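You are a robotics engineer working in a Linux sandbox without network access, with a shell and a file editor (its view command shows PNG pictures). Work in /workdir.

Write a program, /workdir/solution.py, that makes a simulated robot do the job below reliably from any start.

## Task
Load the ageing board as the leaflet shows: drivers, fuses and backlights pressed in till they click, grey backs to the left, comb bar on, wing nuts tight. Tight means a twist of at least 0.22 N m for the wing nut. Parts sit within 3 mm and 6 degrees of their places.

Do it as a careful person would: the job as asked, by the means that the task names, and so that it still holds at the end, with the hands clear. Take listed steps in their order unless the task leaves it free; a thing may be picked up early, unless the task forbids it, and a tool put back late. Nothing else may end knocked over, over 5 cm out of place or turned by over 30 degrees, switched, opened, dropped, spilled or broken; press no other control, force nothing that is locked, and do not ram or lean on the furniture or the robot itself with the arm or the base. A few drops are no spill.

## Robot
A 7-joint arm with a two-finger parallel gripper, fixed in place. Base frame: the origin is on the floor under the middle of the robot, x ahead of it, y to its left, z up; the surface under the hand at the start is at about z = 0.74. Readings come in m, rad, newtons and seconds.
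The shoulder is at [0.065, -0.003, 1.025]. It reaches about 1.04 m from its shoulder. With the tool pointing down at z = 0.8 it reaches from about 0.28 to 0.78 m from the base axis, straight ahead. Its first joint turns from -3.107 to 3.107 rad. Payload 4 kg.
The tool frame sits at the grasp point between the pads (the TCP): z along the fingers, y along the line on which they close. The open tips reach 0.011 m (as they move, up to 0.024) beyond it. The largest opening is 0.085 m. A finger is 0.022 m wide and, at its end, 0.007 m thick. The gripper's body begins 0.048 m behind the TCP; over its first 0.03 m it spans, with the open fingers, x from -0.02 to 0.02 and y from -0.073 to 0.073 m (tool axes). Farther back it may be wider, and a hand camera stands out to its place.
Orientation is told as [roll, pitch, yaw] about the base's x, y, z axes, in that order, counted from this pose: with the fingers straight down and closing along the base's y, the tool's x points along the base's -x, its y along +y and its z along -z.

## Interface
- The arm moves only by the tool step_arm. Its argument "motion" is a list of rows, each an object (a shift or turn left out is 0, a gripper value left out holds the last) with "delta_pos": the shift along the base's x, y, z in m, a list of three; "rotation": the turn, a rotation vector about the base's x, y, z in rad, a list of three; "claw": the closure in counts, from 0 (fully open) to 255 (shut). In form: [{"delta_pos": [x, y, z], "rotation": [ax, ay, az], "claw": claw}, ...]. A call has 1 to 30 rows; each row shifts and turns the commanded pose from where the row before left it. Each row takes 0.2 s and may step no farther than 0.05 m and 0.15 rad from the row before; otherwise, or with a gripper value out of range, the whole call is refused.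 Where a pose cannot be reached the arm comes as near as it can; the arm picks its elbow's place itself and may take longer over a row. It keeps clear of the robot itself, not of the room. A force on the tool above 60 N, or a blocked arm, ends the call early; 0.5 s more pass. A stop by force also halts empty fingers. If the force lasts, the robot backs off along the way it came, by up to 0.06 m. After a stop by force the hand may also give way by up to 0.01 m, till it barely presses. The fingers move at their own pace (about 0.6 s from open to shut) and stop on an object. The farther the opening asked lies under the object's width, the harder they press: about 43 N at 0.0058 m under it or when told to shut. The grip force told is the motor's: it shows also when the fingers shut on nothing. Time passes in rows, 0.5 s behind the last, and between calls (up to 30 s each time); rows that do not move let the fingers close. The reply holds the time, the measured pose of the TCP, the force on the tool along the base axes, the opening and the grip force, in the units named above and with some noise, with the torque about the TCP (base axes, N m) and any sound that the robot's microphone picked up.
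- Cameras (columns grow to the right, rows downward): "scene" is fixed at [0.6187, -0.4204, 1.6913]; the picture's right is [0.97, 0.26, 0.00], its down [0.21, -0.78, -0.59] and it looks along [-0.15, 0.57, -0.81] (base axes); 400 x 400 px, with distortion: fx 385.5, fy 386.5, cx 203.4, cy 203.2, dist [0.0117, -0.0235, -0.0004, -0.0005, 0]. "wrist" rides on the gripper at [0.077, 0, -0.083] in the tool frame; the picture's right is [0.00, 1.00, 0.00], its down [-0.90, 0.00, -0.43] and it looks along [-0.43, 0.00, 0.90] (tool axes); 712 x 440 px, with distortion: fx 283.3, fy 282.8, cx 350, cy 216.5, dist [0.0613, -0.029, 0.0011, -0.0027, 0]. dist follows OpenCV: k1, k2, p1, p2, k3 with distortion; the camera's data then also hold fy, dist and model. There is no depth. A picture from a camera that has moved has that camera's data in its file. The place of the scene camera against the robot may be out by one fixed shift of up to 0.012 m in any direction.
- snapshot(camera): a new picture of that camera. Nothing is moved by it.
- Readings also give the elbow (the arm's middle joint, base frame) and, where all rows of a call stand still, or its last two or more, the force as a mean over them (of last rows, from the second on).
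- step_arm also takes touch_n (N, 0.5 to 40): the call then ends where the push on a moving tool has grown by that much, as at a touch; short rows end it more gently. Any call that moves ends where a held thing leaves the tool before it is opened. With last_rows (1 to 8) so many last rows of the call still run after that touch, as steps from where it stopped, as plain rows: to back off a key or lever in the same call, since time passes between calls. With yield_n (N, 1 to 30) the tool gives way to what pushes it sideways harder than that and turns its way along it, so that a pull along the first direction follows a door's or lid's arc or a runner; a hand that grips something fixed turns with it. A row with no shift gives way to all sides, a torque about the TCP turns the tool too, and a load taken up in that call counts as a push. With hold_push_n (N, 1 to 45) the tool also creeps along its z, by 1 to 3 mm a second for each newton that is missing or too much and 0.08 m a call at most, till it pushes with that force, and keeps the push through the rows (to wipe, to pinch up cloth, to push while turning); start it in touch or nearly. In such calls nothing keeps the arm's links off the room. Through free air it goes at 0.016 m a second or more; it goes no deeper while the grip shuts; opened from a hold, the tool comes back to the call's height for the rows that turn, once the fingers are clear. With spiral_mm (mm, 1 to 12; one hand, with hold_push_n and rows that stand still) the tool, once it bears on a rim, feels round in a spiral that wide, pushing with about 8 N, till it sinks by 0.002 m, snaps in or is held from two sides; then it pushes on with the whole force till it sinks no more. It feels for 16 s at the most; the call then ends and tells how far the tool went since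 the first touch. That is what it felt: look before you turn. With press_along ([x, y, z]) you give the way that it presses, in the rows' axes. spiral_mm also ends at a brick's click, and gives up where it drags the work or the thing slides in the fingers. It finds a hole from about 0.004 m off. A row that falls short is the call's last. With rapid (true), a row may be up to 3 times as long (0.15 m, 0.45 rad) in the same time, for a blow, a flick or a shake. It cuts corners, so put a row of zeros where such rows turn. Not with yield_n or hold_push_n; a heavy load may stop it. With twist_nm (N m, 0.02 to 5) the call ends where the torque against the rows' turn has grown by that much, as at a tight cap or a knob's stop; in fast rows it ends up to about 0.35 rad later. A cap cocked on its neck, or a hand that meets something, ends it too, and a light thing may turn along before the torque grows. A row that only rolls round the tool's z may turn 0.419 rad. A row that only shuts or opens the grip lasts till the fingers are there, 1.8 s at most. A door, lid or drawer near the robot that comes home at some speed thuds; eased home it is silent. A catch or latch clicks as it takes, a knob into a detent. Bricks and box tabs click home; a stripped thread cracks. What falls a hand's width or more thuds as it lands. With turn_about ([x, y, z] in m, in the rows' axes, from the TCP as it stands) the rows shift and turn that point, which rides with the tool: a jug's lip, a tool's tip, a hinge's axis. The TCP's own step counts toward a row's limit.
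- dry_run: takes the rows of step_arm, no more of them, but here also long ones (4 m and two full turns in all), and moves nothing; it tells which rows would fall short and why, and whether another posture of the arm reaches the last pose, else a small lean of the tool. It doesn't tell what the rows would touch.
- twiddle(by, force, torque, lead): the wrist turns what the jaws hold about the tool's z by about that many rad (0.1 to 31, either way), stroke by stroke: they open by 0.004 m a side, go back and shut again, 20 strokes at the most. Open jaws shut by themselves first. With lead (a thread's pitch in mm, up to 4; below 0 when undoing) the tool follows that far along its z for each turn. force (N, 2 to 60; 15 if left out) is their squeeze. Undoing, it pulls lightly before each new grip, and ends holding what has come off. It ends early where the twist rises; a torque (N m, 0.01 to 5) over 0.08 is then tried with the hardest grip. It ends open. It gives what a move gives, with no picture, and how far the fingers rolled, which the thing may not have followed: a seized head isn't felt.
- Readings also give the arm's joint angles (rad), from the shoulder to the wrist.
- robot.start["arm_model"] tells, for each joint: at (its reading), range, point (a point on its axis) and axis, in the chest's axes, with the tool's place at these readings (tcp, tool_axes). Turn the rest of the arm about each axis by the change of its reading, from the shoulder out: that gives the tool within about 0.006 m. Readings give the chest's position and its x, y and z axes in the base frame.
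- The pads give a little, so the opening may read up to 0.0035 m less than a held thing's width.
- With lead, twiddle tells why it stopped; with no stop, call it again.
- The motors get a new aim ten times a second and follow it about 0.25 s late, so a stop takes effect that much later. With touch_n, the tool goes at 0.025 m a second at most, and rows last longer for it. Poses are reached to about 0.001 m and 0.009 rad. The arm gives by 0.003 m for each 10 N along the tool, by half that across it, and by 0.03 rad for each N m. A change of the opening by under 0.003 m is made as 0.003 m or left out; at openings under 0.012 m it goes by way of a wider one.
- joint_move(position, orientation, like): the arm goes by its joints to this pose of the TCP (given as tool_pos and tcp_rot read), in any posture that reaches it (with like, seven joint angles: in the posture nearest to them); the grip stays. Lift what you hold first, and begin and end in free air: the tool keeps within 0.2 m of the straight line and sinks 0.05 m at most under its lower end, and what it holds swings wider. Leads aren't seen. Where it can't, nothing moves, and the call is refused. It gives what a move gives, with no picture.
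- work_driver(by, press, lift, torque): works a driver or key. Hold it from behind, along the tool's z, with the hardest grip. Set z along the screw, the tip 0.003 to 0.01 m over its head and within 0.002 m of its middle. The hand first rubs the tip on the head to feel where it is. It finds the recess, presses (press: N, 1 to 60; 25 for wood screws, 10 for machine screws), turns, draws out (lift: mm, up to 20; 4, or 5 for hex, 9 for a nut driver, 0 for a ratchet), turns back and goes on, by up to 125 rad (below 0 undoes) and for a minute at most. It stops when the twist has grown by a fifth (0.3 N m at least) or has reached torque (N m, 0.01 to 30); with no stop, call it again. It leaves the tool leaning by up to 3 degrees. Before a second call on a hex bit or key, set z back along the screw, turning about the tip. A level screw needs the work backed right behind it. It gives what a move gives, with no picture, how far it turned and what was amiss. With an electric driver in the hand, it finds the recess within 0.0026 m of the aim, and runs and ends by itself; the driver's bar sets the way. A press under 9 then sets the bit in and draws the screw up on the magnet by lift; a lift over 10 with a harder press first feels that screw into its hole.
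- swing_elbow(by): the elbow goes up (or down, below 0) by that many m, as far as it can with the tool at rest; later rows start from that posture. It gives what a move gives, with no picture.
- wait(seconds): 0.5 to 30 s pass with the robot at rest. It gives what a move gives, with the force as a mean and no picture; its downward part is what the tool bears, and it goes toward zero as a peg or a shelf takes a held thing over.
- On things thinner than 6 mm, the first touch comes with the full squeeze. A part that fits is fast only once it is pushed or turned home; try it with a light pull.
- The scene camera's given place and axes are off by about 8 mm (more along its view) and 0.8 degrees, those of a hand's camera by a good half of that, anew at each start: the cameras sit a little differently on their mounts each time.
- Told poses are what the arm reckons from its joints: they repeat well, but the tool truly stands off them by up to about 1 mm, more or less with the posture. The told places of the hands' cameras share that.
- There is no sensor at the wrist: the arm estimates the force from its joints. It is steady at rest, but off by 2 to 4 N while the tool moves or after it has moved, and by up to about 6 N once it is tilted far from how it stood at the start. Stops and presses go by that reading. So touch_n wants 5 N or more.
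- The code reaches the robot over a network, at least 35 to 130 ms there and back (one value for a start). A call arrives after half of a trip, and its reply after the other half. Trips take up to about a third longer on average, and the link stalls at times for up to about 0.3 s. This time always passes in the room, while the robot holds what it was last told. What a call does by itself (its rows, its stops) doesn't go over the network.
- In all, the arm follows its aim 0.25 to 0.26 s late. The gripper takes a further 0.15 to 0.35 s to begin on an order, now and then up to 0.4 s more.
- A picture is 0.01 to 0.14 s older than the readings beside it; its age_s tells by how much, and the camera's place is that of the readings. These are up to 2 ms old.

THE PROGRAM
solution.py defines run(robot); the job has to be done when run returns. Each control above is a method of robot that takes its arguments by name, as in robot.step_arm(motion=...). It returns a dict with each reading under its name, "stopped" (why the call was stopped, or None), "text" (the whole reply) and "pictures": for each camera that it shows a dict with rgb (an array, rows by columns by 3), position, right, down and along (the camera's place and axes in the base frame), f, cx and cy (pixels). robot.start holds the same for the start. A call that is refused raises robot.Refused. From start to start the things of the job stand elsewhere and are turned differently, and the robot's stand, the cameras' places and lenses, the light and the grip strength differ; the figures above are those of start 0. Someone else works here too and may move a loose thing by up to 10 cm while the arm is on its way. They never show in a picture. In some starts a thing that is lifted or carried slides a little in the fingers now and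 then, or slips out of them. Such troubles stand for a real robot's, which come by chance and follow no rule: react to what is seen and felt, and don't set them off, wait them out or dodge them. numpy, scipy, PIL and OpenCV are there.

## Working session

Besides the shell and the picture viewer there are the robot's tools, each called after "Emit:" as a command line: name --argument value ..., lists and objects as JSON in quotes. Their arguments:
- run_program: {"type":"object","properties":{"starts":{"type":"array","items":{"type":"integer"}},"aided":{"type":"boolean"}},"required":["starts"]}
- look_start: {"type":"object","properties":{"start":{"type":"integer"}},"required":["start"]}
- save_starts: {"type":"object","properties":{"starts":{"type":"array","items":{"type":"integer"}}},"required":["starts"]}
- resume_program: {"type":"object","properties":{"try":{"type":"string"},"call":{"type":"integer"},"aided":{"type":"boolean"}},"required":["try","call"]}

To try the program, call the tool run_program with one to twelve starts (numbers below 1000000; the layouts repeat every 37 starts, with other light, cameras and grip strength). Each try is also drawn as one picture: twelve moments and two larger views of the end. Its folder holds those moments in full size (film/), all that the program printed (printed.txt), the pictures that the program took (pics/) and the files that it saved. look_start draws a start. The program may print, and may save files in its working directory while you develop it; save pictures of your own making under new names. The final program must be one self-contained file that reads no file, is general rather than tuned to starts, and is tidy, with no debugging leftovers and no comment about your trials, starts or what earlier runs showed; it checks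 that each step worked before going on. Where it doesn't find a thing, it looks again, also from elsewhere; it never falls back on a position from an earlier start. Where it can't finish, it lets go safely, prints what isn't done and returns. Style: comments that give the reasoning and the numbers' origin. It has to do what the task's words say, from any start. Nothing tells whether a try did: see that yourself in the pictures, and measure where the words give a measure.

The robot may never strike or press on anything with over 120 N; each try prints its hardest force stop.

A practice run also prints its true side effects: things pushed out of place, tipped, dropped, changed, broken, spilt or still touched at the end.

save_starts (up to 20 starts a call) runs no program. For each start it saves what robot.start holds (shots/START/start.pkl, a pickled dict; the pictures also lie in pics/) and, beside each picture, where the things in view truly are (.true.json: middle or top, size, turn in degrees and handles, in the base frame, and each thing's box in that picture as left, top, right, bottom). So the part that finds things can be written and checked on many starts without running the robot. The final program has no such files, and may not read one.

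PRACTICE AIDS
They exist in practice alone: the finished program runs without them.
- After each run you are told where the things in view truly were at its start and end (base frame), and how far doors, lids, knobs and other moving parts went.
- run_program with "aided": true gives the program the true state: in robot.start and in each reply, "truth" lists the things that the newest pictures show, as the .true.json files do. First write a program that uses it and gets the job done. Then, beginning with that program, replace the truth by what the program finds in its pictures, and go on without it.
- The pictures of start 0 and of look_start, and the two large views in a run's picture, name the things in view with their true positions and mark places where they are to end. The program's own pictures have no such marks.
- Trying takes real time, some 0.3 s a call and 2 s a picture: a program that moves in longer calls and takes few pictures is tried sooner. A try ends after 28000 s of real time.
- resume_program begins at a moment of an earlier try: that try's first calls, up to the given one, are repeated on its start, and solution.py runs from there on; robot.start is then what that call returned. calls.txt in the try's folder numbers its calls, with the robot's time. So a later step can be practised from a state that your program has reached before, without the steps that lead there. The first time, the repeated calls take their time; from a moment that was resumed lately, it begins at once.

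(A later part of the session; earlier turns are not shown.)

View /workdir/v/a.png

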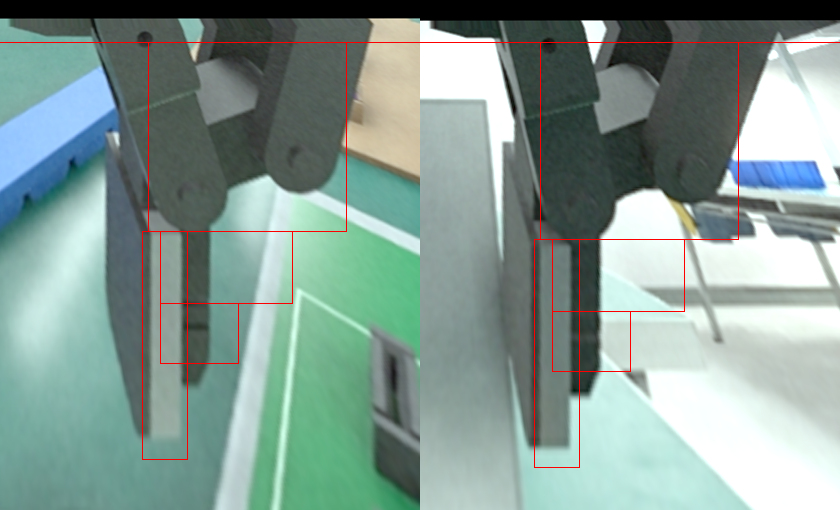

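```bash
cd /workdir && ls && wc -l src/*.py
```

```text
__pycache__
dump.py
ev.sh
exp
lg.sh
mk.sh
mv.sh
old
pics
rs.sh
runs
shots
sm.py
solution.py
src
start0
tr.sh
up.py
v
   185 src/10_geom.py
   184 src/20_fit.py
   253 src/30_arm.py
   175 src/40_things.py
   369 src/50_bench.py
   330 src/60_plan.py
   248 src/70_eyes.py
   362 src/80_job.py
  2106 total
```

```bash
cd /workdir && cat src/10_geom.py src/20_fit.py
```

```text
import bisect
import contextlib
import functools
import itertools
from collections import namedtuple

import cv2
import numpy as np
from scipy.ndimage import maximum_filter1d
from scipy.spatial import ConvexHull
from scipy.spatial.transform import Rotation

MM = 1e-3
DEG = np.pi / 180
EX, EY, UP = np.eye(3)


class Trouble(Exception):
    """A step did not come out as it should."""


# ---------------------------------------------------------------- geometry

def turn(vector):
    """The rotation matrix of a rotation vector."""
    return cv2.Rodrigues(np.asarray(vector, float))[0]


def turn_between(a, b):
    """The rotation vector (base axes) that takes orientation a to orientation b."""
    return Rotation.from_matrix(b @ a.T).as_rotvec()


def turn_onto(a, b):
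    """The smallest rotation vector that takes direction a to direction b."""
    across = np.cross(a, b)
    return unit(across) * np.arctan2(np.linalg.norm(across), a @ b)


def unit(v):
    return np.asarray(v, float) / (np.linalg.norm(v) + 1e-12)


def level(v):
    """The horizontal unit vector under v."""
    return unit([v[0], v[1], 0.0])


def heading(angle):
    return np.array([np.cos(angle), np.sin(angle), 0.0])


def bearing(v):
    return float(np.arctan2(v[1], v[0]))


def span(v):
    """The horizontal length of v, or of each row of v."""
    return np.linalg.norm(np.asarray(v)[..., :2], axis=-1)


def wrap(angle):
    return (angle + np.pi) % (2 * np.pi) - np.pi


def mm(*lengths):
    return np.array(lengths, float) * MM


class Pose:
    """A rigid frame: origin p and axes R (columns). pose(x) maps points out of the frame."""

    def __init__(self, p=(0, 0, 0), R=np.eye(3)):
        self.p, self.R = np.array(p, float), np.array(R, float)
        self.x, self.y, self.z = self.R.T

    def __call__(self, points):
        return np.asarray(points, float) @ self.R.T + self.p

    def __matmul__(self, other):
        return Pose(self(other.p), self.R @ other.R)

    def inv(self):
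        return Pose(-self.R.T @ self.p, self.R.T)

    def shifted(self, d):
        return Pose(self.p + d, self.R)

    def raised(self, height):
        return self.shifted(UP * height)

    def nudged(self, x):
        """Shifted by x[:3] and turned by x[3:6] about its origin, both in the outer axes."""
        return Pose(self.p + x[:3], turn(x[3:6]) @ self.R)

    def turned(self, vector, about):
        R = turn(vector)
        return Pose(about + R @ (self.p - about), R @ self.R)

    @property
    def tilt(self):
        return np.arccos(np.clip(self.z[2], -1, 1))


def flat_pose(p, yaw=0.0):
    return Pose(p, turn(UP * yaw))


def pose_with(R, local, point):
    """The pose with axes R whose own point `local` lies at `point`."""
    return Pose(point - R @ local, R)


def box(xs, ys, zs):
    """The corners of a box whose limits are given in mm."""
    return mm(*itertools.product(xs, ys, zs))


def rod(x, y, zs, radius):
    """The corners of an upright 24-sided prism that stands for a cylinder (mm)."""
    return mm(*[(x + radius * np.cos(a), y + radius * np.sin(a), z) for z in zs for a in np.arange(24) * np.pi / 12])


class Boxes:
    """Oriented boxes, as arrays of their middles, axes and half sizes."""

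    def __init__(self, p, R, half):
        self.p, self.R, self.half = p, R, half

    @staticmethod
    def around(*solids):
        """One box along the frame's axes round each list of corners."""
        low, high = (np.array([f(s, axis=0) for s in solids]).reshape(-1, 3) for f in (np.min, np.max))
        return Boxes((low + high) / 2, np.tile(np.eye(3), (len(solids), 1, 1)), (high - low) / 2)

    @staticmethod
    def join(sets):
        sets = [Boxes.around(), *sets]
        return Boxes(*(np.concatenate([getattr(s, name) for s in sets]) for name in ("p", "R", "half")))

    def __add__(self, other):
        return Boxes.join([self, other])

    def __getitem__(self, index):
        return Boxes(self.p[index], self.R[index], self.half[index])

    def at(self, pose):
        return Boxes(pose(self.p), pose.R @ self.R, self.half)

    def grown(self, margin):
        return Boxes(self.p, self.R, np.maximum(self.half + margin, 0))

    def extent(self):
        """Half sizes along the outer axes."""
        return np.einsum("nij,nj->ni", np.abs(self.R), self.half)

    def corners(self):
        signs = np.array(list(itertools.product((-1, 1), repeat=3)))
        return self.p[:, None] + np.einsum("nij,nkj->nki", self.R, signs * self.half[:, None])

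    def planes(self):
        """For each box six rows (normal, offset); inside, normal . point + offset < 0 for all."""
        normals = np.concatenate([self.R, -self.R], axis=2).transpose(0, 2, 1)
        offsets = -np.einsum("nki,ni->nk", normals, self.p) - np.tile(self.half, 2)
        return list(np.concatenate([normals, offsets[..., None]], axis=2))

    def distance(self, points):
        """From each point to the nearest box; 0 inside one."""
        local = np.einsum("nij,mni->mnj", self.R, points[:, None] - self.p)
        return np.linalg.norm(np.maximum(np.abs(local) - self.half, 0), axis=2).min(1, initial=np.inf)

    def holds(self, points):
        return self.distance(points) == 0

    def near(self, point, radius):
        return self[(np.abs(self.p - point) < self.extent() + radius).all(1)]

    def meets(self, other):
        """Whether any two boxes of the two sets overlap (separating axis test)."""
        i, j = np.nonzero((np.abs(self.p[:, None] - other.p) < self.extent()[:, None] + other.extent()).all(2))
        A, B = self.R[i].transpose(0, 2, 1), other.R[j].transpose(0, 2, 1)
        axes = np.concatenate([A, B, np.cross(A[:, :, None], B[:, None]).reshape(-1, 9, 3)], axis=1)
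        apart = np.abs(axes @ (self.p[i] - other.p[j])[..., None])
        room = np.abs(axes @ self.R[i]) @ self.half[i, :, None] + np.abs(axes @ other.R[j]) @ other.half[j, :, None]
        return bool((apart <= room + 1e-9).all(1).any())


# ---------------------------------------------------------------- pictures and model fitting

class View:
    """One picture, freed of lens distortion, with its camera and the hand's boxes at that time."""

    def __init__(self, picture, hand, gain, mount):
        self.f = np.array([picture["f"], picture.get("fy", picture["f"])], float)
        self.c = np.array([picture["cx"], picture["cy"]], float)
        rgb = np.asarray(picture["rgb"], np.float32)[:, :, :3] * np.float32(gain)
        self.shape = rgb.shape[:2]
        K = np.array([[self.f[0], 0, self.c[0]], [0, self.f[1], self.c[1]], [0, 0, 1]])
        maps = cv2.initUndistortRectifyMap(K, np.array(picture.get("dist", np.zeros(5)), float), None, K,
                                           self.shape[::-1], cv2.CV_32FC1)
        self.rgb = cv2.GaussianBlur(cv2.remap(rgb, *maps, cv2.INTER_CUBIC, borderMode=cv2.BORDER_REPLICATE),
                                    (0, 0), 0.6)
        self.filled = cv2.remap(np.ones(self.shape, np.uint8), *maps, cv2.INTER_NEAREST)
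        axes = np.column_stack([picture["right"], picture["down"], picture["along"]])
        self.told = Pose(picture["position"], Rotation.from_matrix(axes).as_matrix())
        self.pose, self.hand = self.told @ mount, hand

    def lens(self, points):
        """Pixels of points in the camera's frame."""
        return points[..., :2] / np.maximum(points[..., 2:], 1e-3) * self.f + self.c

    def pixels(self, points):
        return self.lens(self.pose.inv()(points))

    def sample(self, px, image, how=cv2.INTER_LINEAR):
        """The image's values at a table of pixels; 0 outside the picture."""
        px = np.clip(px, -9, 9999).astype(np.float32)
        return cv2.remap(image, px[..., 0], px[..., 1], how)

    def sees(self, px):
        return self.sample(px[None], self.filled, cv2.INTER_NEAREST)[0] > 0

    def paint(self, image, solids, value, rim=0):
        """Fills the outline of each convex solid with `value`, and 2 px either side of it with `rim`."""
        for corners in solids:
            seen = self.pose.inv()(corners)
            front, back = seen[seen[:, 2] > 0.01], seen[seen[:, 2] <= 0.01]
            if len(front):
                cuts = [a + (b - a) * (a[2] - 0.01) / (a[2] - b[2]) for a in front for b in back]
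                hull = cv2.convexHull(np.rint(self.lens(np.vstack([front, *cuts]))).astype(np.int32))
                cv2.fillConvexPoly(image, hull, value)
                cv2.polylines(image, [hull], True, rim, 4)


# What tells a solid from its surroundings: weights on red, green and blue whose sum is higher
# inside. ANY takes whatever change of colour is the strongest, LINE a thin bright line.
DARK, GREENER, REDDER = np.array([[-0.25, -0.5, -0.25], [-0.5, 1, -0.5], [1, -1, 0]])
PALER, LINE, ANY = np.array([[0.6, 0.2, 0.2], [0.4, 0.3, 0.3], [0, 0, 0]])


class Model:
    """The edges of a thing, made from convex solids given as (corners, contrast)."""

    def __init__(self, solids):
        edges, self.planes = [], []
        for corners, contrast in solids:
            hull = ConvexHull(corners)
            normals = hull.equations[:, :3]
            # Shrunk a little, so that a solid does not hide its own edges.
            self.planes.append(np.unique(hull.equations.round(6), axis=0) + [0, 0, 0, 0.15 * MM])
            for face, k in np.ndindex(*hull.neighbors.shape):
                other = hull.neighbors[face, k]
                if face < other and normals[face] @ normals[other] < 0.999:
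                    a, b = corners[np.delete(hull.simplices[face], k)]
                    if (b - a) @ np.cross(normals[face], normals[other]) < 0:
                        a, b = b, a         # anticlockwise round the first face
                    edges.append((a, b - a, normals[face], normals[other], contrast))
        self.start, self.run, self.first, self.second, self.contrast = map(np.array, zip(*edges))
        # Sharp edges between two faces in view show too, but with no known sign.
        self.crease = ((self.first * self.second).sum(1) < 0.3) & ~self.contrast.any(1)

    def outline(self, view, pose, screens, spacing):
        """Points on the edges that the view shows, with their directions and contrasts."""
        eye = pose.inv()(view.pose.p)
        first, second = (((eye - self.start) * normals).sum(1) > 0 for normals in (self.first, self.second))
        shown = np.nonzero((first != second) | (first & self.crease))[0]
        sight = self.start[shown] + self.run[shown] / 2 - eye
        lengths = np.linalg.norm(np.cross(self.run[shown], sight), axis=1) / (sight ** 2).sum(1) * view.f[0]
        ends = np.cumsum(lengths)
        at = np.arange(spacing / 2, ends[-1], spacing)
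        k = np.searchsorted(ends, at)
        share, edge = 1 - (ends[k] - at) / lengths[k], shown[k]
        points = self.start[edge] + share[:, None] * self.run[edge]
        # Blur rounds a corner, so the last 1.5 px of a long edge are left out.
        keep = (np.minimum(share, 1 - share) * lengths[k] > 1.5) | (lengths[k] < 8)
        keep &= ~blocked(eye, points, self.planes)
        keep &= ~blocked(view.pose.p, pose(points), (view.hand + screens).planes())
        run = self.run[edge] * np.where(first[edge], 1, -1)[:, None]
        return points[keep], run[keep], self.contrast[edge[keep]]


def blocked(eye, points, solids):
    """Which points are hidden from the eye by convex solids, each given by its planes."""
    if not solids:
        return np.zeros(len(points), bool)
    planes, starts = np.vstack(solids), np.cumsum([0] + [len(s) for s in solids[:-1]])
    rate = (points - eye) @ planes[:, :3].T + 1e-12
    cut = -(planes[:, :3] @ eye + planes[:, 3]) / rate
    enters = np.maximum.reduceat(np.where(rate < 0, cut, -np.inf), starts, axis=1)
    leaves = np.minimum.reduceat(np.where(rate > 0, cut, np.inf), starts, axis=1)
    return ((enters < leaves) & (enters > 0) & (enters < 1)).any(1)


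def find_edges(view, model, pose, screens, reach, spacing):
    """Looks up to `reach` px across the model's outline for the edge that belongs there.

    Returns the outline points where one was found, with their normals and the edges' pixels,
    and the number of outline points in view.
    """
    points, run, weights = model.outline(view, pose, screens, spacing)
    px = view.pixels(pose(points))
    along = view.pixels(pose(points + 1e-3 * run)) - px
    along /= np.linalg.norm(along, axis=1, keepdims=True) + 1e-12
    normal = np.column_stack([-along[:, 1], along[:, 0]])
    ok = view.sees(px + (reach + 2) * normal) & view.sees(px - (reach + 2) * normal) if len(px) else []
    points, weights, px, along, normal = (a[ok] for a in (points, weights, px, along, normal))
    if not len(px):
        return (points, normal, px), 0
    steps = np.arange(-reach - 2, reach + 2.01, 0.5)
    across = px[:, None] + steps[None, :, None] * normal[:, None]
    colour = np.mean([view.sample(across + s * along[:, None], view.rgb) for s in (-1, 0, 1)], axis=0)
    drop = (colour[:, 2:-6] + colour[:, 3:-5] - colour[:, 5:-3] - colour[:, 6:-2]) / 3
    ridge = colour[:, 4:-4] - (colour[:, 1:-7] + colour[:, 7:-1]) / 2
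    score = np.einsum("nsc,nc->ns", np.where((weights == LINE).all(1)[:, None, None], ridge, drop), weights)
    score = np.where(weights.any(1)[:, None], score, np.linalg.norm(drop, axis=2) / np.sqrt(2))
    steps = steps[4:-4]
    peak = np.zeros_like(score)
    peak[:, 1:-1] = score[:, 1:-1] * ((score[:, 1:-1] >= score[:, :-2]) & (score[:, 1:-1] > score[:, 2:]))
    # Of several edges the nearer one wins, unless the other is much the stronger.
    best = np.clip(np.argmax(np.sqrt(np.maximum(peak, 0)) * (1 - 0.5 * (steps / reach) ** 2), axis=1),
                   1, len(steps) - 2)
    n = np.arange(len(px))
    before, top, after = score[n, best - 1], score[n, best], score[n, best + 1]
    offset = steps[best] + 0.25 * np.clip((before - after) / np.minimum(before - 2 * top + after, -1e-6), -1, 1)
    ok = peak[n, best] > 4      # grey levels per px; the grain stays under 3
    return (points[ok], normal[ok], (px + offset[:, None] * normal)[ok]), len(px)


def fit(views, model, place, sigma, reaches, screens=Boxes.around(), spacing=3.0):
    """Fits the numbers x of place(x, k), the model's pose for view k, to the pictures' edges.

    sigma is how far each number is expected to lie from 0; `screens` may hide the model.
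    Returns x and the share of the visible outline that ends within 1 px of an edge.
    """
    sigma = np.asarray(sigma, float)
    x, share = np.zeros(len(sigma)), 0.0
    for reach in reaches:
        found = [find_edges(v, model, place(x, k), screens, reach, spacing) for k, v in enumerate(views)]

        def misses(x):
            return np.concatenate([((views[k].pixels(place(x, k)(points)) - edge) * normal).sum(1)
                                   for k, ((points, normal, edge), _) in enumerate(found)])

        miss = misses(x)
        if len(miss) < 8:
            return x, 0.0
        slope = np.column_stack([(misses(x + d) - miss) / 0.01 for d in np.diag(sigma * 0.01)])
        step = np.zeros(len(x))
        for scale in np.geomspace(reach / 2, max(reach / 8, 0.4), 6):
            # Cauchy weights drop edges that belong to something else. Neighbouring points
            # share their errors, so each counts as if good to 1 px only.
            weight = 1 / (1 + ((miss + slope @ step) / scale) ** 2)
            step = -np.linalg.solve(slope.T @ (slope * weight[:, None]) + np.eye(len(x)),
                                    slope.T @ (miss * weight) + x / sigma)
        x = x + step * sigma
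        share = (np.abs(miss + slope @ step) < 1).sum() / sum(n for _, n in found)
    return x, share


def fit_pose(views, model, guess, shift, swing, reaches, pivot=np.zeros(3), axes=np.eye(3), **options):
    """Fits a model's pose. It is expected within `shift` (mm) of the guess along the given axes,
    and within `swing` (degrees) about them, turning on the model's point `pivot`."""
    about = guess(pivot)

    def place(x, _=None):
        return guess.turned(axes @ x[3:], about).shifted(axes @ x[:3])

    x, share = fit(views, model, place, np.concatenate([mm(*shift), np.multiply(swing, DEG)]), reaches, **options)
    return place(x), share
```

```bash
cd /workdir && cat src/30_arm.py src/40_things.py
```

```text
# ---------------------------------------------------------------- the arm

TOOL_DOWN = np.diag([-1.0, 1.0, -1.0])      # the tool's axes at roll = pitch = yaw = 0
DOWN = [0.0, 0.0, -1.0]
FULL_OPEN = 0.0853
WRIST = 0.31                                # from the TCP back to where the wrist bends (arm_model)
CAMERA = np.array([0.077, 0.0, -0.083])     # the hand camera's place in the tool frame


def tip_reach(width):
    """How far the finger tips stand beyond the TCP. The fingers swing on 57.5 mm links, which
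    gives the stated 11 mm when open and 24 mm when shut."""
    return np.sqrt(0.0575 ** 2 - (width / 2 - 0.0056) ** 2) - 0.033


@functools.lru_cache(maxsize=256)
def hand_boxes(width):
    """The hand in the tool frame: pads, two steps for the slanting links behind each, the upper
    links; then the gripper's body, the wrist, the camera, and the arm's own camera housing."""
    y, tip = width / 2 / MM, tip_reach(width) / MM
    fingers = [box((-x, x), (s * (y + inner), s * (y + outer)), (back, front)) for s in (-1, 1)
               for x, inner, outer, back, front in ((11, 0, 7.5, tip - 38, tip), (13.5, 3, 16, tip - 26, tip - 16),
                                                    (13.5, 3, 25, tip - 38, tip - 26), (20, 1, 34, -48, tip - 38))]
    return Boxes.around(*fingers, box((-20, 20), (-73, 73), (-78, -48)), box((-50, 50), (-50, 50), (-360, -76)),
                        box((40, 105), (-28, 28), (-112, -57)), box((40, 86), (-45, 45), (-190, -135)))


def hand_axes(side, lean=0.0):
    """Tool axes with the camera on the level side `side`; lean > 0 swings the fingers that way."""
    x = level(side)
    y = np.cross(-UP, x)
    return turn(y * lean) @ np.column_stack([x, y, -UP])


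def rising(tool):
    """The steepest way up that slides along the pads' faces."""
    return unit(UP - tool.y[2] * tool.y)


def backed(tool, distance):
    return tool.shifted(distance * rising(tool))


def stance(pose):
    """The yaw and lean of hand_axes that come nearest to the pose, and the turn left over."""
    side = level(np.cross(pose.y, -UP))
    lean = np.arctan2(pose.z @ side, -pose.z[2])
    return bearing(side), lean, hand_axes(side, lean).T @ pose.R


def sweep(a, b, bulge, step=0.03, swing=0.12):
    """Poses on the way from a to b. The wrist goes round the base on an arc, which bulges outwards by
    so much. The hand yaws the way round that keeps its camera from passing the robot's side, where
    the last joint ends."""
    ends = []
    for pose in (a, b):
        yaw, lean, rest = stance(pose)
        wrist = pose.p - WRIST * pose.z
        ends.append([span(wrist), bearing(wrist), pose.p[2], wrap(yaw - bearing(wrist)), lean,
                     *Rotation.from_matrix(rest).as_rotvec()])

    def poses(count):
        for k, (radius, out, z, yaw, lean, *rest) in enumerate(np.linspace(*ends, count + 1)):
            R, radius = hand_axes(heading(out + yaw), lean) @ turn(rest), radius + bulge * np.sin(np.pi * k / count)
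            yield Pose([*(radius * heading(out) + WRIST * R[:, 2])[:2], z], R)

    trial = list(poses(10))
    pace = max(max(np.linalg.norm(q.p - p.p) / step, np.linalg.norm(turn_between(p.R, q.R)) / swing)
               for p, q in zip(trial, trial[1:]))
    return list(poses(int(10 * pace) + 1))


class Kinematics:
    """The arm's joint angles with the elbow at its highest, where the third joint is at 0."""

    def __init__(self, start):
        chest = Pose(start["chest position"], np.array(start["chest axes"]).T)
        first, shoulder, _, elbow, _, wrist, _ = chest(start["arm_model"]["point"])
        self.shoulder = np.append(first[:2], shoulder[2])
        self.upper, self.lower = np.linalg.norm(elbow - shoulder), np.linalg.norm(wrist - elbow)

    def angles(self, p, R):
        """The seven angles for a tool pose, or for arrays of poses; NaN where the arm is too short."""
        x, y, z = np.moveaxis(p - WRIST * R[..., 2] - self.shoulder, -1, 0)
        bend = (x * x + y * y + z * z - self.upper ** 2 - self.lower ** 2) / (2 * self.upper * self.lower)
        q1, q4 = np.arctan2(y, x), np.arccos(np.where(np.abs(bend) < 1, bend, np.nan))
        q2 = np.arctan2(np.hypot(x, y), z) - np.arctan2(self.lower * np.sin(q4), self.upper + self.lower * np.cos(q4))
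        # The last three joints are the Euler angles of the tool in a frame whose z is the forearm.
        forearm = Rotation.from_euler("ZY", np.nan_to_num(np.stack([q1, q2 + q4], -1))).as_matrix()
        M = forearm.swapaxes(-1, -2) @ R
        return np.stack([q1, q2, 0 * q1, q4, -np.arctan2(M[..., 1, 2], M[..., 0, 2]),
                         np.arccos(np.clip(M[..., 2, 2], -1, 1)), np.arctan2(M[..., 2, 1], M[..., 2, 0])], -1)

    def strain(self, p, R):
        """Grows as the joints near their ends, and is infinite at them. A nearly straight elbow cannot
        follow small corrections, and a nearly straight wrist may flip over."""
        q = self.angles(p, R)[..., 3:]
        outside = np.abs(q - [1.475, 0, 1.1, 0]) - [0.775, 1.6, 0.6, 2.4]       # of the ranges that are easy
        strain = 0.05 * (q[..., 1] ** 2 + q[..., 3] ** 2) + np.maximum(outside, 0) @ [2, 2, 3, 2]
        return np.where((outside < [0.2, 0.5, 0.25, 0.5]).all(-1), strain, np.inf)

    def forearm(self, tool):
        """A box round the arm from the elbow to the wrist."""
        q = self.angles(tool.p, tool.R)
        frame = Pose(tool.p - WRIST * tool.z, turn(UP * q[0]) @ turn(EY * (q[1] + q[3])))
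        return Boxes.around(box((-50, 50), (-50, 50), (-self.lower / MM, 0))).at(frame)


class Arm:
    """Moves by poses instead of rows, and keeps the last readings and the sounds heard.

    The arm follows its commanded pose with a dead band of 1 mm and 0.009 rad. Rows are counted
    from that commanded pose, so it is tracked here as `aim`; counting from the measured pose
    would add the dead band twice.
    """

    STILL = {"delta_pos": [0.0, 0.0, 0.0]}
    GIVE, SWAY = 0.46 * MM, 0.15 * MM       # the arm yields upwards and outwards by this for each newton of a push

    def __init__(self, robot):
        self.robot, self.reply = robot, robot.start
        self.kinematics = Kinematics(robot.start)
        self.aim, self.sounds = self.pose, ""

    @property
    def pose(self):
        return Pose(self.reply["tool_pos"],
                    Rotation.from_euler("xyz", self.reply["tcp_rot"]).as_matrix() @ TOOL_DOWN)

    @property
    def width(self):
        return self.reply["width"]

    @property
    def force(self):
        return np.array(self.reply.get("mean force", self.reply["contact_force"]))

    @property
    def joints(self):
        return np.array(self.reply["joint angles"])

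    def call(self, name, **arguments):
        try:
            self.reply = getattr(self.robot, name)(**arguments)
        except self.robot.Refused as refusal:
            raise Trouble(f"{name} was refused: {refusal}") from None
        self.sounds += str(self.reply.get("heard", ""))
        return self.reply["stopped"]

    def rows(self, rows, **options):
        """Runs rows in as many calls as they need. Returns why it stopped early, or None."""
        for k in range(0, len(rows), 30):
            for row in rows[k:k + 30]:
                self.aim = self.aim.nudged(row.get("delta_pos", [0.0] * 3) + row.get("rotation", [0.0] * 3))
            stopped = self.call("step_arm", motion=rows[k:k + 30], **options)
            if "out of reach" in self.reply["text"]:
                self.aim = self.pose
                raise Trouble("the arm does not reach")
            if stopped:
                return stopped
        return None

    def path(self, poses, step=0.048, swing=0.148):
        """Rows from the commanded pose through the given poses in straight lines."""
        rows, last = [], self.aim
        for pose in poses:
            shift, rotation = pose.p - last.p, turn_between(last.R, pose.R)
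            n = int(max(np.linalg.norm(shift) / step, np.linalg.norm(rotation) / swing)) + 1
            rows += [{"delta_pos": (shift / n).tolist(), "rotation": (rotation / n).tolist()}] * n
            last = pose
        return rows

    def move(self, *poses, step=0.048, opening=None):
        """A move through free air."""
        rows = self.path(poses, step) + [self.STILL] * 3       # the arm takes a second to settle
        if opening is not None:
            rows[0] = dict(rows[0], claw=self.claw(opening))
        stopped = self.rows(rows)
        off = np.concatenate([self.pose.p - self.aim.p, turn_between(self.aim.R, self.pose.R)])
        if stopped:
            self.aim = self.pose
            raise Trouble(f"a move was stopped: {stopped}")
        # Beyond the dead band the commanded pose is not where it was thought to be.
        if np.linalg.norm(off[:3]) > 2.5 * MM or np.linalg.norm(off[3:]) > 0.025:
            self.aim = self.pose
        else:
            self.aim = self.aim.nudged(0.2 * off)

    def lower(self, z, touch, way=UP):
        """Goes down along the line `way` to the height z, or till it meets `touch` newtons. Returns by
        how much it stayed above z."""
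        def level_with(height):
            return self.aim.shifted(way * (height - self.aim.p[2]) / way[2])

        if self.rows(self.path([level_with(z)], 4 * MM), touch_n=touch):
            self.aim = level_with(self.pose.p[2])
        return self.pose.p[2] - z

    def press(self, force, rows=(STILL,) * 5, **options):
        """Pushes straight down through the rows. Returns why it stopped early, or None.
        A spiral leaves the aim where the tool is."""
        stopped = self.rows(list(rows), hold_push_n=force, press_along=DOWN, **options)
        base = self.pose if options else self.aim
        self.aim = base.raised(self.pose.p[2] - self.GIVE * self.force[2] - base.p[2])
        return stopped

    @staticmethod
    def roll_rows(angle, pace):
        n = int(abs(angle) / pace) + 1
        return [{"rotation": [0.0, 0.0, angle / n]}] * n

    def roll(self, angle, pace=0.14, **options):
        """Turns about the upright by `pace` rad a row. Returns why it stopped early, or None."""
        stopped = self.rows(self.roll_rows(angle, pace), **options)
        if stopped:
            self.aim = self.pose
        return stopped

    def push(self, force):
        """Brings the downward push to `force`. Unlike a press it does not follow a thing that gives way,
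        and it makes up for the sway, which would jam a part in its socket."""
        shift = (self.force[2] - force) * (self.GIVE * UP + self.SWAY * level(self.aim.p))
        self.rows(self.path([self.aim.shifted(shift)], 4 * MM) + [self.STILL] * 3)

    def ease_off(self):
        """Takes the push away without pulling. Up to 4 N may be the reading's own error."""
        for _ in range(3):
            if self.force[2] > 4:
                self.push(2)

    def raise_elbow(self):
        """Rows let the elbow drift sideways, and in the end the wrist's joints run out of travel."""
        if abs(self.joints[2]) > 0.45 and self.joints[1] > 0.2:
            self.call("swing_elbow", by=0.3)

    @property
    def twisted(self):
        """Whether the wrist has flipped over, which turns its first and last joints by half a turn."""
        return np.abs(self.joints - self.kinematics.angles(self.aim.p, self.aim.R))[4:].max() > 2

    def joint_move(self, pose, like):
        angles = Rotation.from_matrix(pose.R @ TOOL_DOWN).as_euler("xyz")
        self.call("joint_move", position=pose.p.tolist(), orientation=angles.tolist(), like=list(map(float, like)))
        self.aim = self.pose

    @staticmethod
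    def claw(opening):
        return int(np.clip(round((FULL_OPEN - opening) * 3000), 0, 255))    # 3 counts to the mm

    def grip(self, opening):
        self.rows([{"claw": self.claw(opening)}, self.STILL])


# ---------------------------------------------------------------- the things of the job
# All sizes are in mm, measured in the hand camera's pictures by fitting these same models.
# A fixture's frame lies in the middle of its top, with x to the right and y away from the robot.

COLOURS = ("white", "green", "orange")      # the leaflet's order
ZONES = (-78, 0, 78)
CARD_SOCKETS = [x + dx for x in ZONES for dx in (-26, 0, 26)]
STUDS = (-140, 140)
BOARD_HEIGHT, PLATE_HEIGHT = 21.5, 4        # of the tops over the table
SOCKET_HEIGHT, STUD_HEIGHT = 10, 106
PITCH = 1.25 * MM                           # of the studs' M8 thread


def centred(x, y, half_x, half_y, zs):
    return box((x - half_x, x + half_x), (y - half_y, y + half_y), zs)


class Fixture:
    """A thing that stays put: its model, the box it stands on, and the boxes of what stands on that."""

    def __init__(self, marks, base, fittings):
        self.model, self.base, self.fittings = Model(marks), Boxes.around(base), Boxes.around(*fittings)


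SOCKETS = ([centred(x - 17, -37, 11.3, 3.15, (0, SOCKET_HEIGHT)) for x in ZONES]
           + [centred(x + 19, -37, 10.5, 2.85, (0, SOCKET_HEIGHT)) for x in ZONES]
           + [centred(x, 23, 4.1, 13.3, (0, SOCKET_HEIGHT)) for x in CARD_SOCKETS])
STRIPES = [centred(x, -9.1, 37, 3.1, (-0.02, 0)) for x in ZONES]
PRINT = centred(0, 0, 150, 60, (-0.02, 0))
BOARD = Fixture([(s, DARK) for s in SOCKETS] + [(PRINT, GREENER)]
                + [(centred(x, -5, 37.25, 50.9, (-0.02, 0)), LINE) for x in ZONES],
                centred(0, 0, 159, 65, (-BOARD_HEIGHT, 0)),
                SOCKETS + [rod(x, 18, (0, STUD_HEIGHT), 4) for x in STUDS]
                + [centred(x, 0, 10, 40, (-BOARD_HEIGHT, -15)) for x in (-166, 166)])      # its feet

PLATE_TOP, RACK_TOP = centred(0, 0, 87.85, 107.3, (-PLATE_HEIGHT, 0)), centred(0, 0, 97.8, 111.8, (-PLATE_HEIGHT, 0))
FUSE_SEATS = [flat_pose(mm(x, -31.6, 3)) for x in (-55, 0, 55)]
TUBE_SEATS = [flat_pose(mm(x, 74.4, 0)) for x in (-40, 40)]
CARD_SEATS = [flat_pose(mm(x, y, 0), 90 * DEG) for x in (65, 0, -65) for y in (-75, 0, 75)]
PLATE = Fixture([(PLATE_TOP, REDDER)], PLATE_TOP,
                [centred(x, y, 11.8, 3.7, (0, 10)) for x in (-55, 0, 55) for y in (18, -30.6)]
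                + [rod(x, -77.5, (0, 5), 3.5) for x in (-40, 40)]                           # pegs
                + [rod(x, y, (0, 2), 4) for x in (-80, 80) for y in (-99, 99)])             # screws
RACK = Fixture([(RACK_TOP, REDDER)], RACK_TOP,
               [seat(centred(0, 0, 22.7, 5.2, (0, 24.5))) for seat in CARD_SEATS]
               + [rod(x, y, (0, 2), 4) for x in (-90, 90) for y in (-104, 104)])

# The leaflet is an A3 panel that leans back by 30 degrees on a flat foot. Its frame lies on the
# table under the middle of its lower edge.
PANEL = Boxes.around(box((-211, 211), (0, 300), (-6, 0))).at(Pose(mm(0, 0, 5), turn(EX * 60 * DEG)))
LEAFLET = Model([(PANEL.corners()[0], PALER)])
LEAFLET_BOXES = PANEL + Boxes.around(box((-211, 211), (0, 200), (0, 6)))


def skin(solids, count):
    """Points spread evenly over the surfaces of convex solids, and the normals there."""
    hulls = [ConvexHull(solid) for solid in solids]
    faces = np.vstack([hull.points[hull.simplices] for hull in hulls])
    areas = np.cumsum(np.linalg.norm(np.cross(faces[:, 1] - faces[:, 0], faces[:, 2] - faces[:, 0]), axis=1))
    k = np.searchsorted(areas, (np.arange(count) + 0.5) / count * areas[-1])
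    shares = np.random.default_rng(0).dirichlet((1, 1, 1), count)
    return np.einsum("nk,nki->ni", shares, faces[k]), np.vstack([hull.equations[:, :3] for hull in hulls])[k]


class Kind:
    """A kind of part. Its frame has the origin under its foot, z up as it is fitted, x its long way.

    body, blade: convex solids. The body has the part's colour; the blade, if any, goes into a socket.
    grips: (axis to close along, width, point to hold, how far the pads may reach past that point).
    spare_grips: more of them, good only for moving the part about.
    rests: the turns from upright (rotation vectors in degrees) in which it can lie on a flat top.
    twins: the number of turns about z that leave it the same.
    slant: how far from its z the hand may point when it is fitted, in degrees.
    play: how far it can lean in its holder, in degrees.
    """

    def __init__(self, name, body, blade, grips, rests, twins, slant, play=0, spare_grips=()):
        self.name, self.slant, self.play, solids = name, slant * DEG, play, body + blade
        self.clicks, (self.skin, self.normals), self.shell = bool(blade), skin(body, 240), skin(solids, 6000)[0]
        self.model, self.boxes = Model([(s, ANY) for s in solids]), Boxes.around(*solids)
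        self.corners = np.vstack(solids)
        self.middle = (self.corners.min(0) + self.corners.max(0)) / 2
        self.radius = np.linalg.norm(self.corners - self.middle, axis=1).max()
        self.grips, self.spare_grips = ([(axis, width * MM, mm(*point), bite * MM) for axis, width, point, bite in some]
                                        for some in (grips, spare_grips))
        self.rests = [turn(np.multiply(r, DEG)) for r in rests]
        self.lies = self.rests + [np.eye(3)] * ((0, 0, 0) not in rests)       # a holder keeps it upright
        self.twins = [flat_pose((0, 0, 0), a) for a in np.arange(twins) * 2 * np.pi / twins]

    def resting(self, R, point):
        """The pose with axes R that has its middle over `point` and its lowest corner level with it."""
        return pose_with(R, self.middle, point - UP * ((self.corners - self.middle) @ R[2]).min())

    def lying(self, point, yaw):
        """The part at rest over the point, in each way that it can lie and at each turn from `yaw` on."""
        step = 90 if self.radius > 0.03 else 20       # a long part's direction is plain to see
        return [self.resting(turn(UP * (yaw + more * DEG)) @ R, point) for R in self.lies
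                for more in range(0, 360 // len(self.twins) if abs(R[2, 2]) > 0.99 else 360, step)]


WING = [(8.1, 2.4), (12.15, 3.3), (18.8, 13.1), (17.6, 20.2), (12.3, 20.2), (6.9, 11.65)]
DRIVER = Kind("driver", [centred(0, 0, 11.8, 6.75, (8.1, 29.8))], [centred(0, 0, 8, 0.6, (0, 8.1))],
              [(EX, 24, (0, 0, 20), 9), (EY, 14, (0, 0, 20), 9), (UP, 30, (0, 0, 15), 6)],
              [(90, 0, 0), (0, 90, 0), (180, 0, 0)], twins=2, slant=60, spare_grips=[(UP, 21.7, (0, 0, 19), 3)])
FUSE = Kind("fuse", [centred(0, 0, 9.5, 2.5, (7, 20))], [centred(0, 0, 7.3, 0.4, (0, 7))],
            [(EY, 5, (0, 0, 15.5), 5.5), (EX, 19, (0, 0, 14.5), 4)],
            [(90, 0, 0), (0, 90, 0), (180, 0, 0)], twins=2, slant=60, play=8, spare_grips=[(UP, 20, (0, 0, 10), 3)])
# A backlight's grey back is on its +y side; its tab is 5 mm off the middle, so it has no twin.
CARD = Kind("backlight", [centred(0, 0, 19, 1.5, (8, 85))], [centred(5, 0, 10, 0.6, (0, 8))],
            [(EY, 3, (5, 0, 76), 7), (EX, 38, (0, 0, 76), 8)],
            [(90, 0, 0), (-90, 0, 0), (0, 90, 0), (0, -90, 0)], twins=1, slant=75, play=2,
            spare_grips=[(EX, 38, (0, 0, z), 7) for z in (46, 17)]
            + [(EY, 3, (x, 0, z), 5) for x in (-13, 13) for z in (76, 46, 17)])
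EITHER_WAY = [Pose(), flat_pose((0, 0, 0), np.pi)]
TUBE = Kind("spacer tube", [rod(0, 0, (0, 82), 9)], [], [(EX, 18, (0, 0, 72), 8)],
            [(0, 0, 0), (90, 0, 0)], twins=12, slant=75, spare_grips=[(EX, 18, (0, 0, z), 7) for z in (41, 10)])
BAR = Kind("comb bar", [centred(0, 0, 153, 12, (0, 14))], [], [(EY, 24, (0, 0, 10.5), 3.5)],
           [(0, 0, 0)], twins=2, slant=25)
NUT = Kind("wing nut", [rod(0, 0, (0, 10.4), 8)] + [mm(*[(s * x, y, z) for x, z in WING for y in (-2, 2)])
                                                     for s in (-1, 1)], [],
           [(EX, 37.6, (0, 0, 13.5), 8)],
           [(0, 0, 0), (90, 0, 0), (121.4, 0, 0), (180, 0, 0)], twins=2, slant=3, spare_grips=[(EY, 16, (0, 0, 5), 4)])


class Part:
    """One part. Its pose is None while its place is not known, and while it is in the hand."""

    def __init__(self, kind, colour, pose=None):
        self.kind, self.colour, self.pose = kind, colour, pose
        self.likely = None          # the pose to look for it in first
        self.fitted = False
        self.given_up = 0           # how often
        self.measured = False       # in depth, by several pictures; else its holder gave the pose

    def doubt(self, likely):
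        """The part has to be looked for before it is handled again."""
        self.pose, self.likely = None, likely

    @property
    def colours(self):
        return {self.colour, "white"} if self.kind is CARD else {self.colour}      # grey counts as white

    @property
    def seated(self):
        """Whether it stands in a holder or a socket; nothing else keeps a part upright on its blade."""
        return self.kind.clicks and self.pose.tilt < 15 * DEG

    @property
    def middle(self):
        return self.pose(self.kind.middle)


class Slot:
    """A place on the board: the pose of the part that is home there, and the height (mm) of the
    socket or stud at which the part's foot first meets it."""

    def __init__(self, name, kind, colour, place, mouth, yaw=0.0):
        self.name, self.kind, self.colour = name, kind, colour
        self.pose, self.depth = flat_pose(mm(*place), yaw), (mouth - place[2]) * MM


def leaflet_steps(zone_colours):
    """The slots in the leaflet's order. In each zone the driver is on the left and the fuse on the
    right; a backlight turned by 90 degrees has its grey back to the left."""
    zones = [(colour, ZONES[zone_colours.index(colour)]) for colour in COLOURS]
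    ends = list(zip(("left", "right"), STUDS))
    return ([Slot(f"{c} driver", DRIVER, c, (x - 17, -38, 2), SOCKET_HEIGHT) for c, x in zones]
            + [Slot(f"fuse of the {c} zone", FUSE, "purple", (x + 19, -38, 3), SOCKET_HEIGHT) for c, x in zones]
            + [Slot(f"{c} backlight {k + 1}", CARD, c, (x + 26 * (k - 1), 18, 2), SOCKET_HEIGHT, 90 * DEG)
               for c, x in zones for k in range(3)]
            + [Slot(f"{end} spacer tube", TUBE, "white", (x, 18, 0), STUD_HEIGHT) for end, x in ends]
            + [Slot("comb bar", BAR, "blue", (0, 18, 82), STUD_HEIGHT)]
            + [Slot(f"{end} wing nut", NUT, "white", (x, 18, 96), STUD_HEIGHT) for end, x in ends])
```

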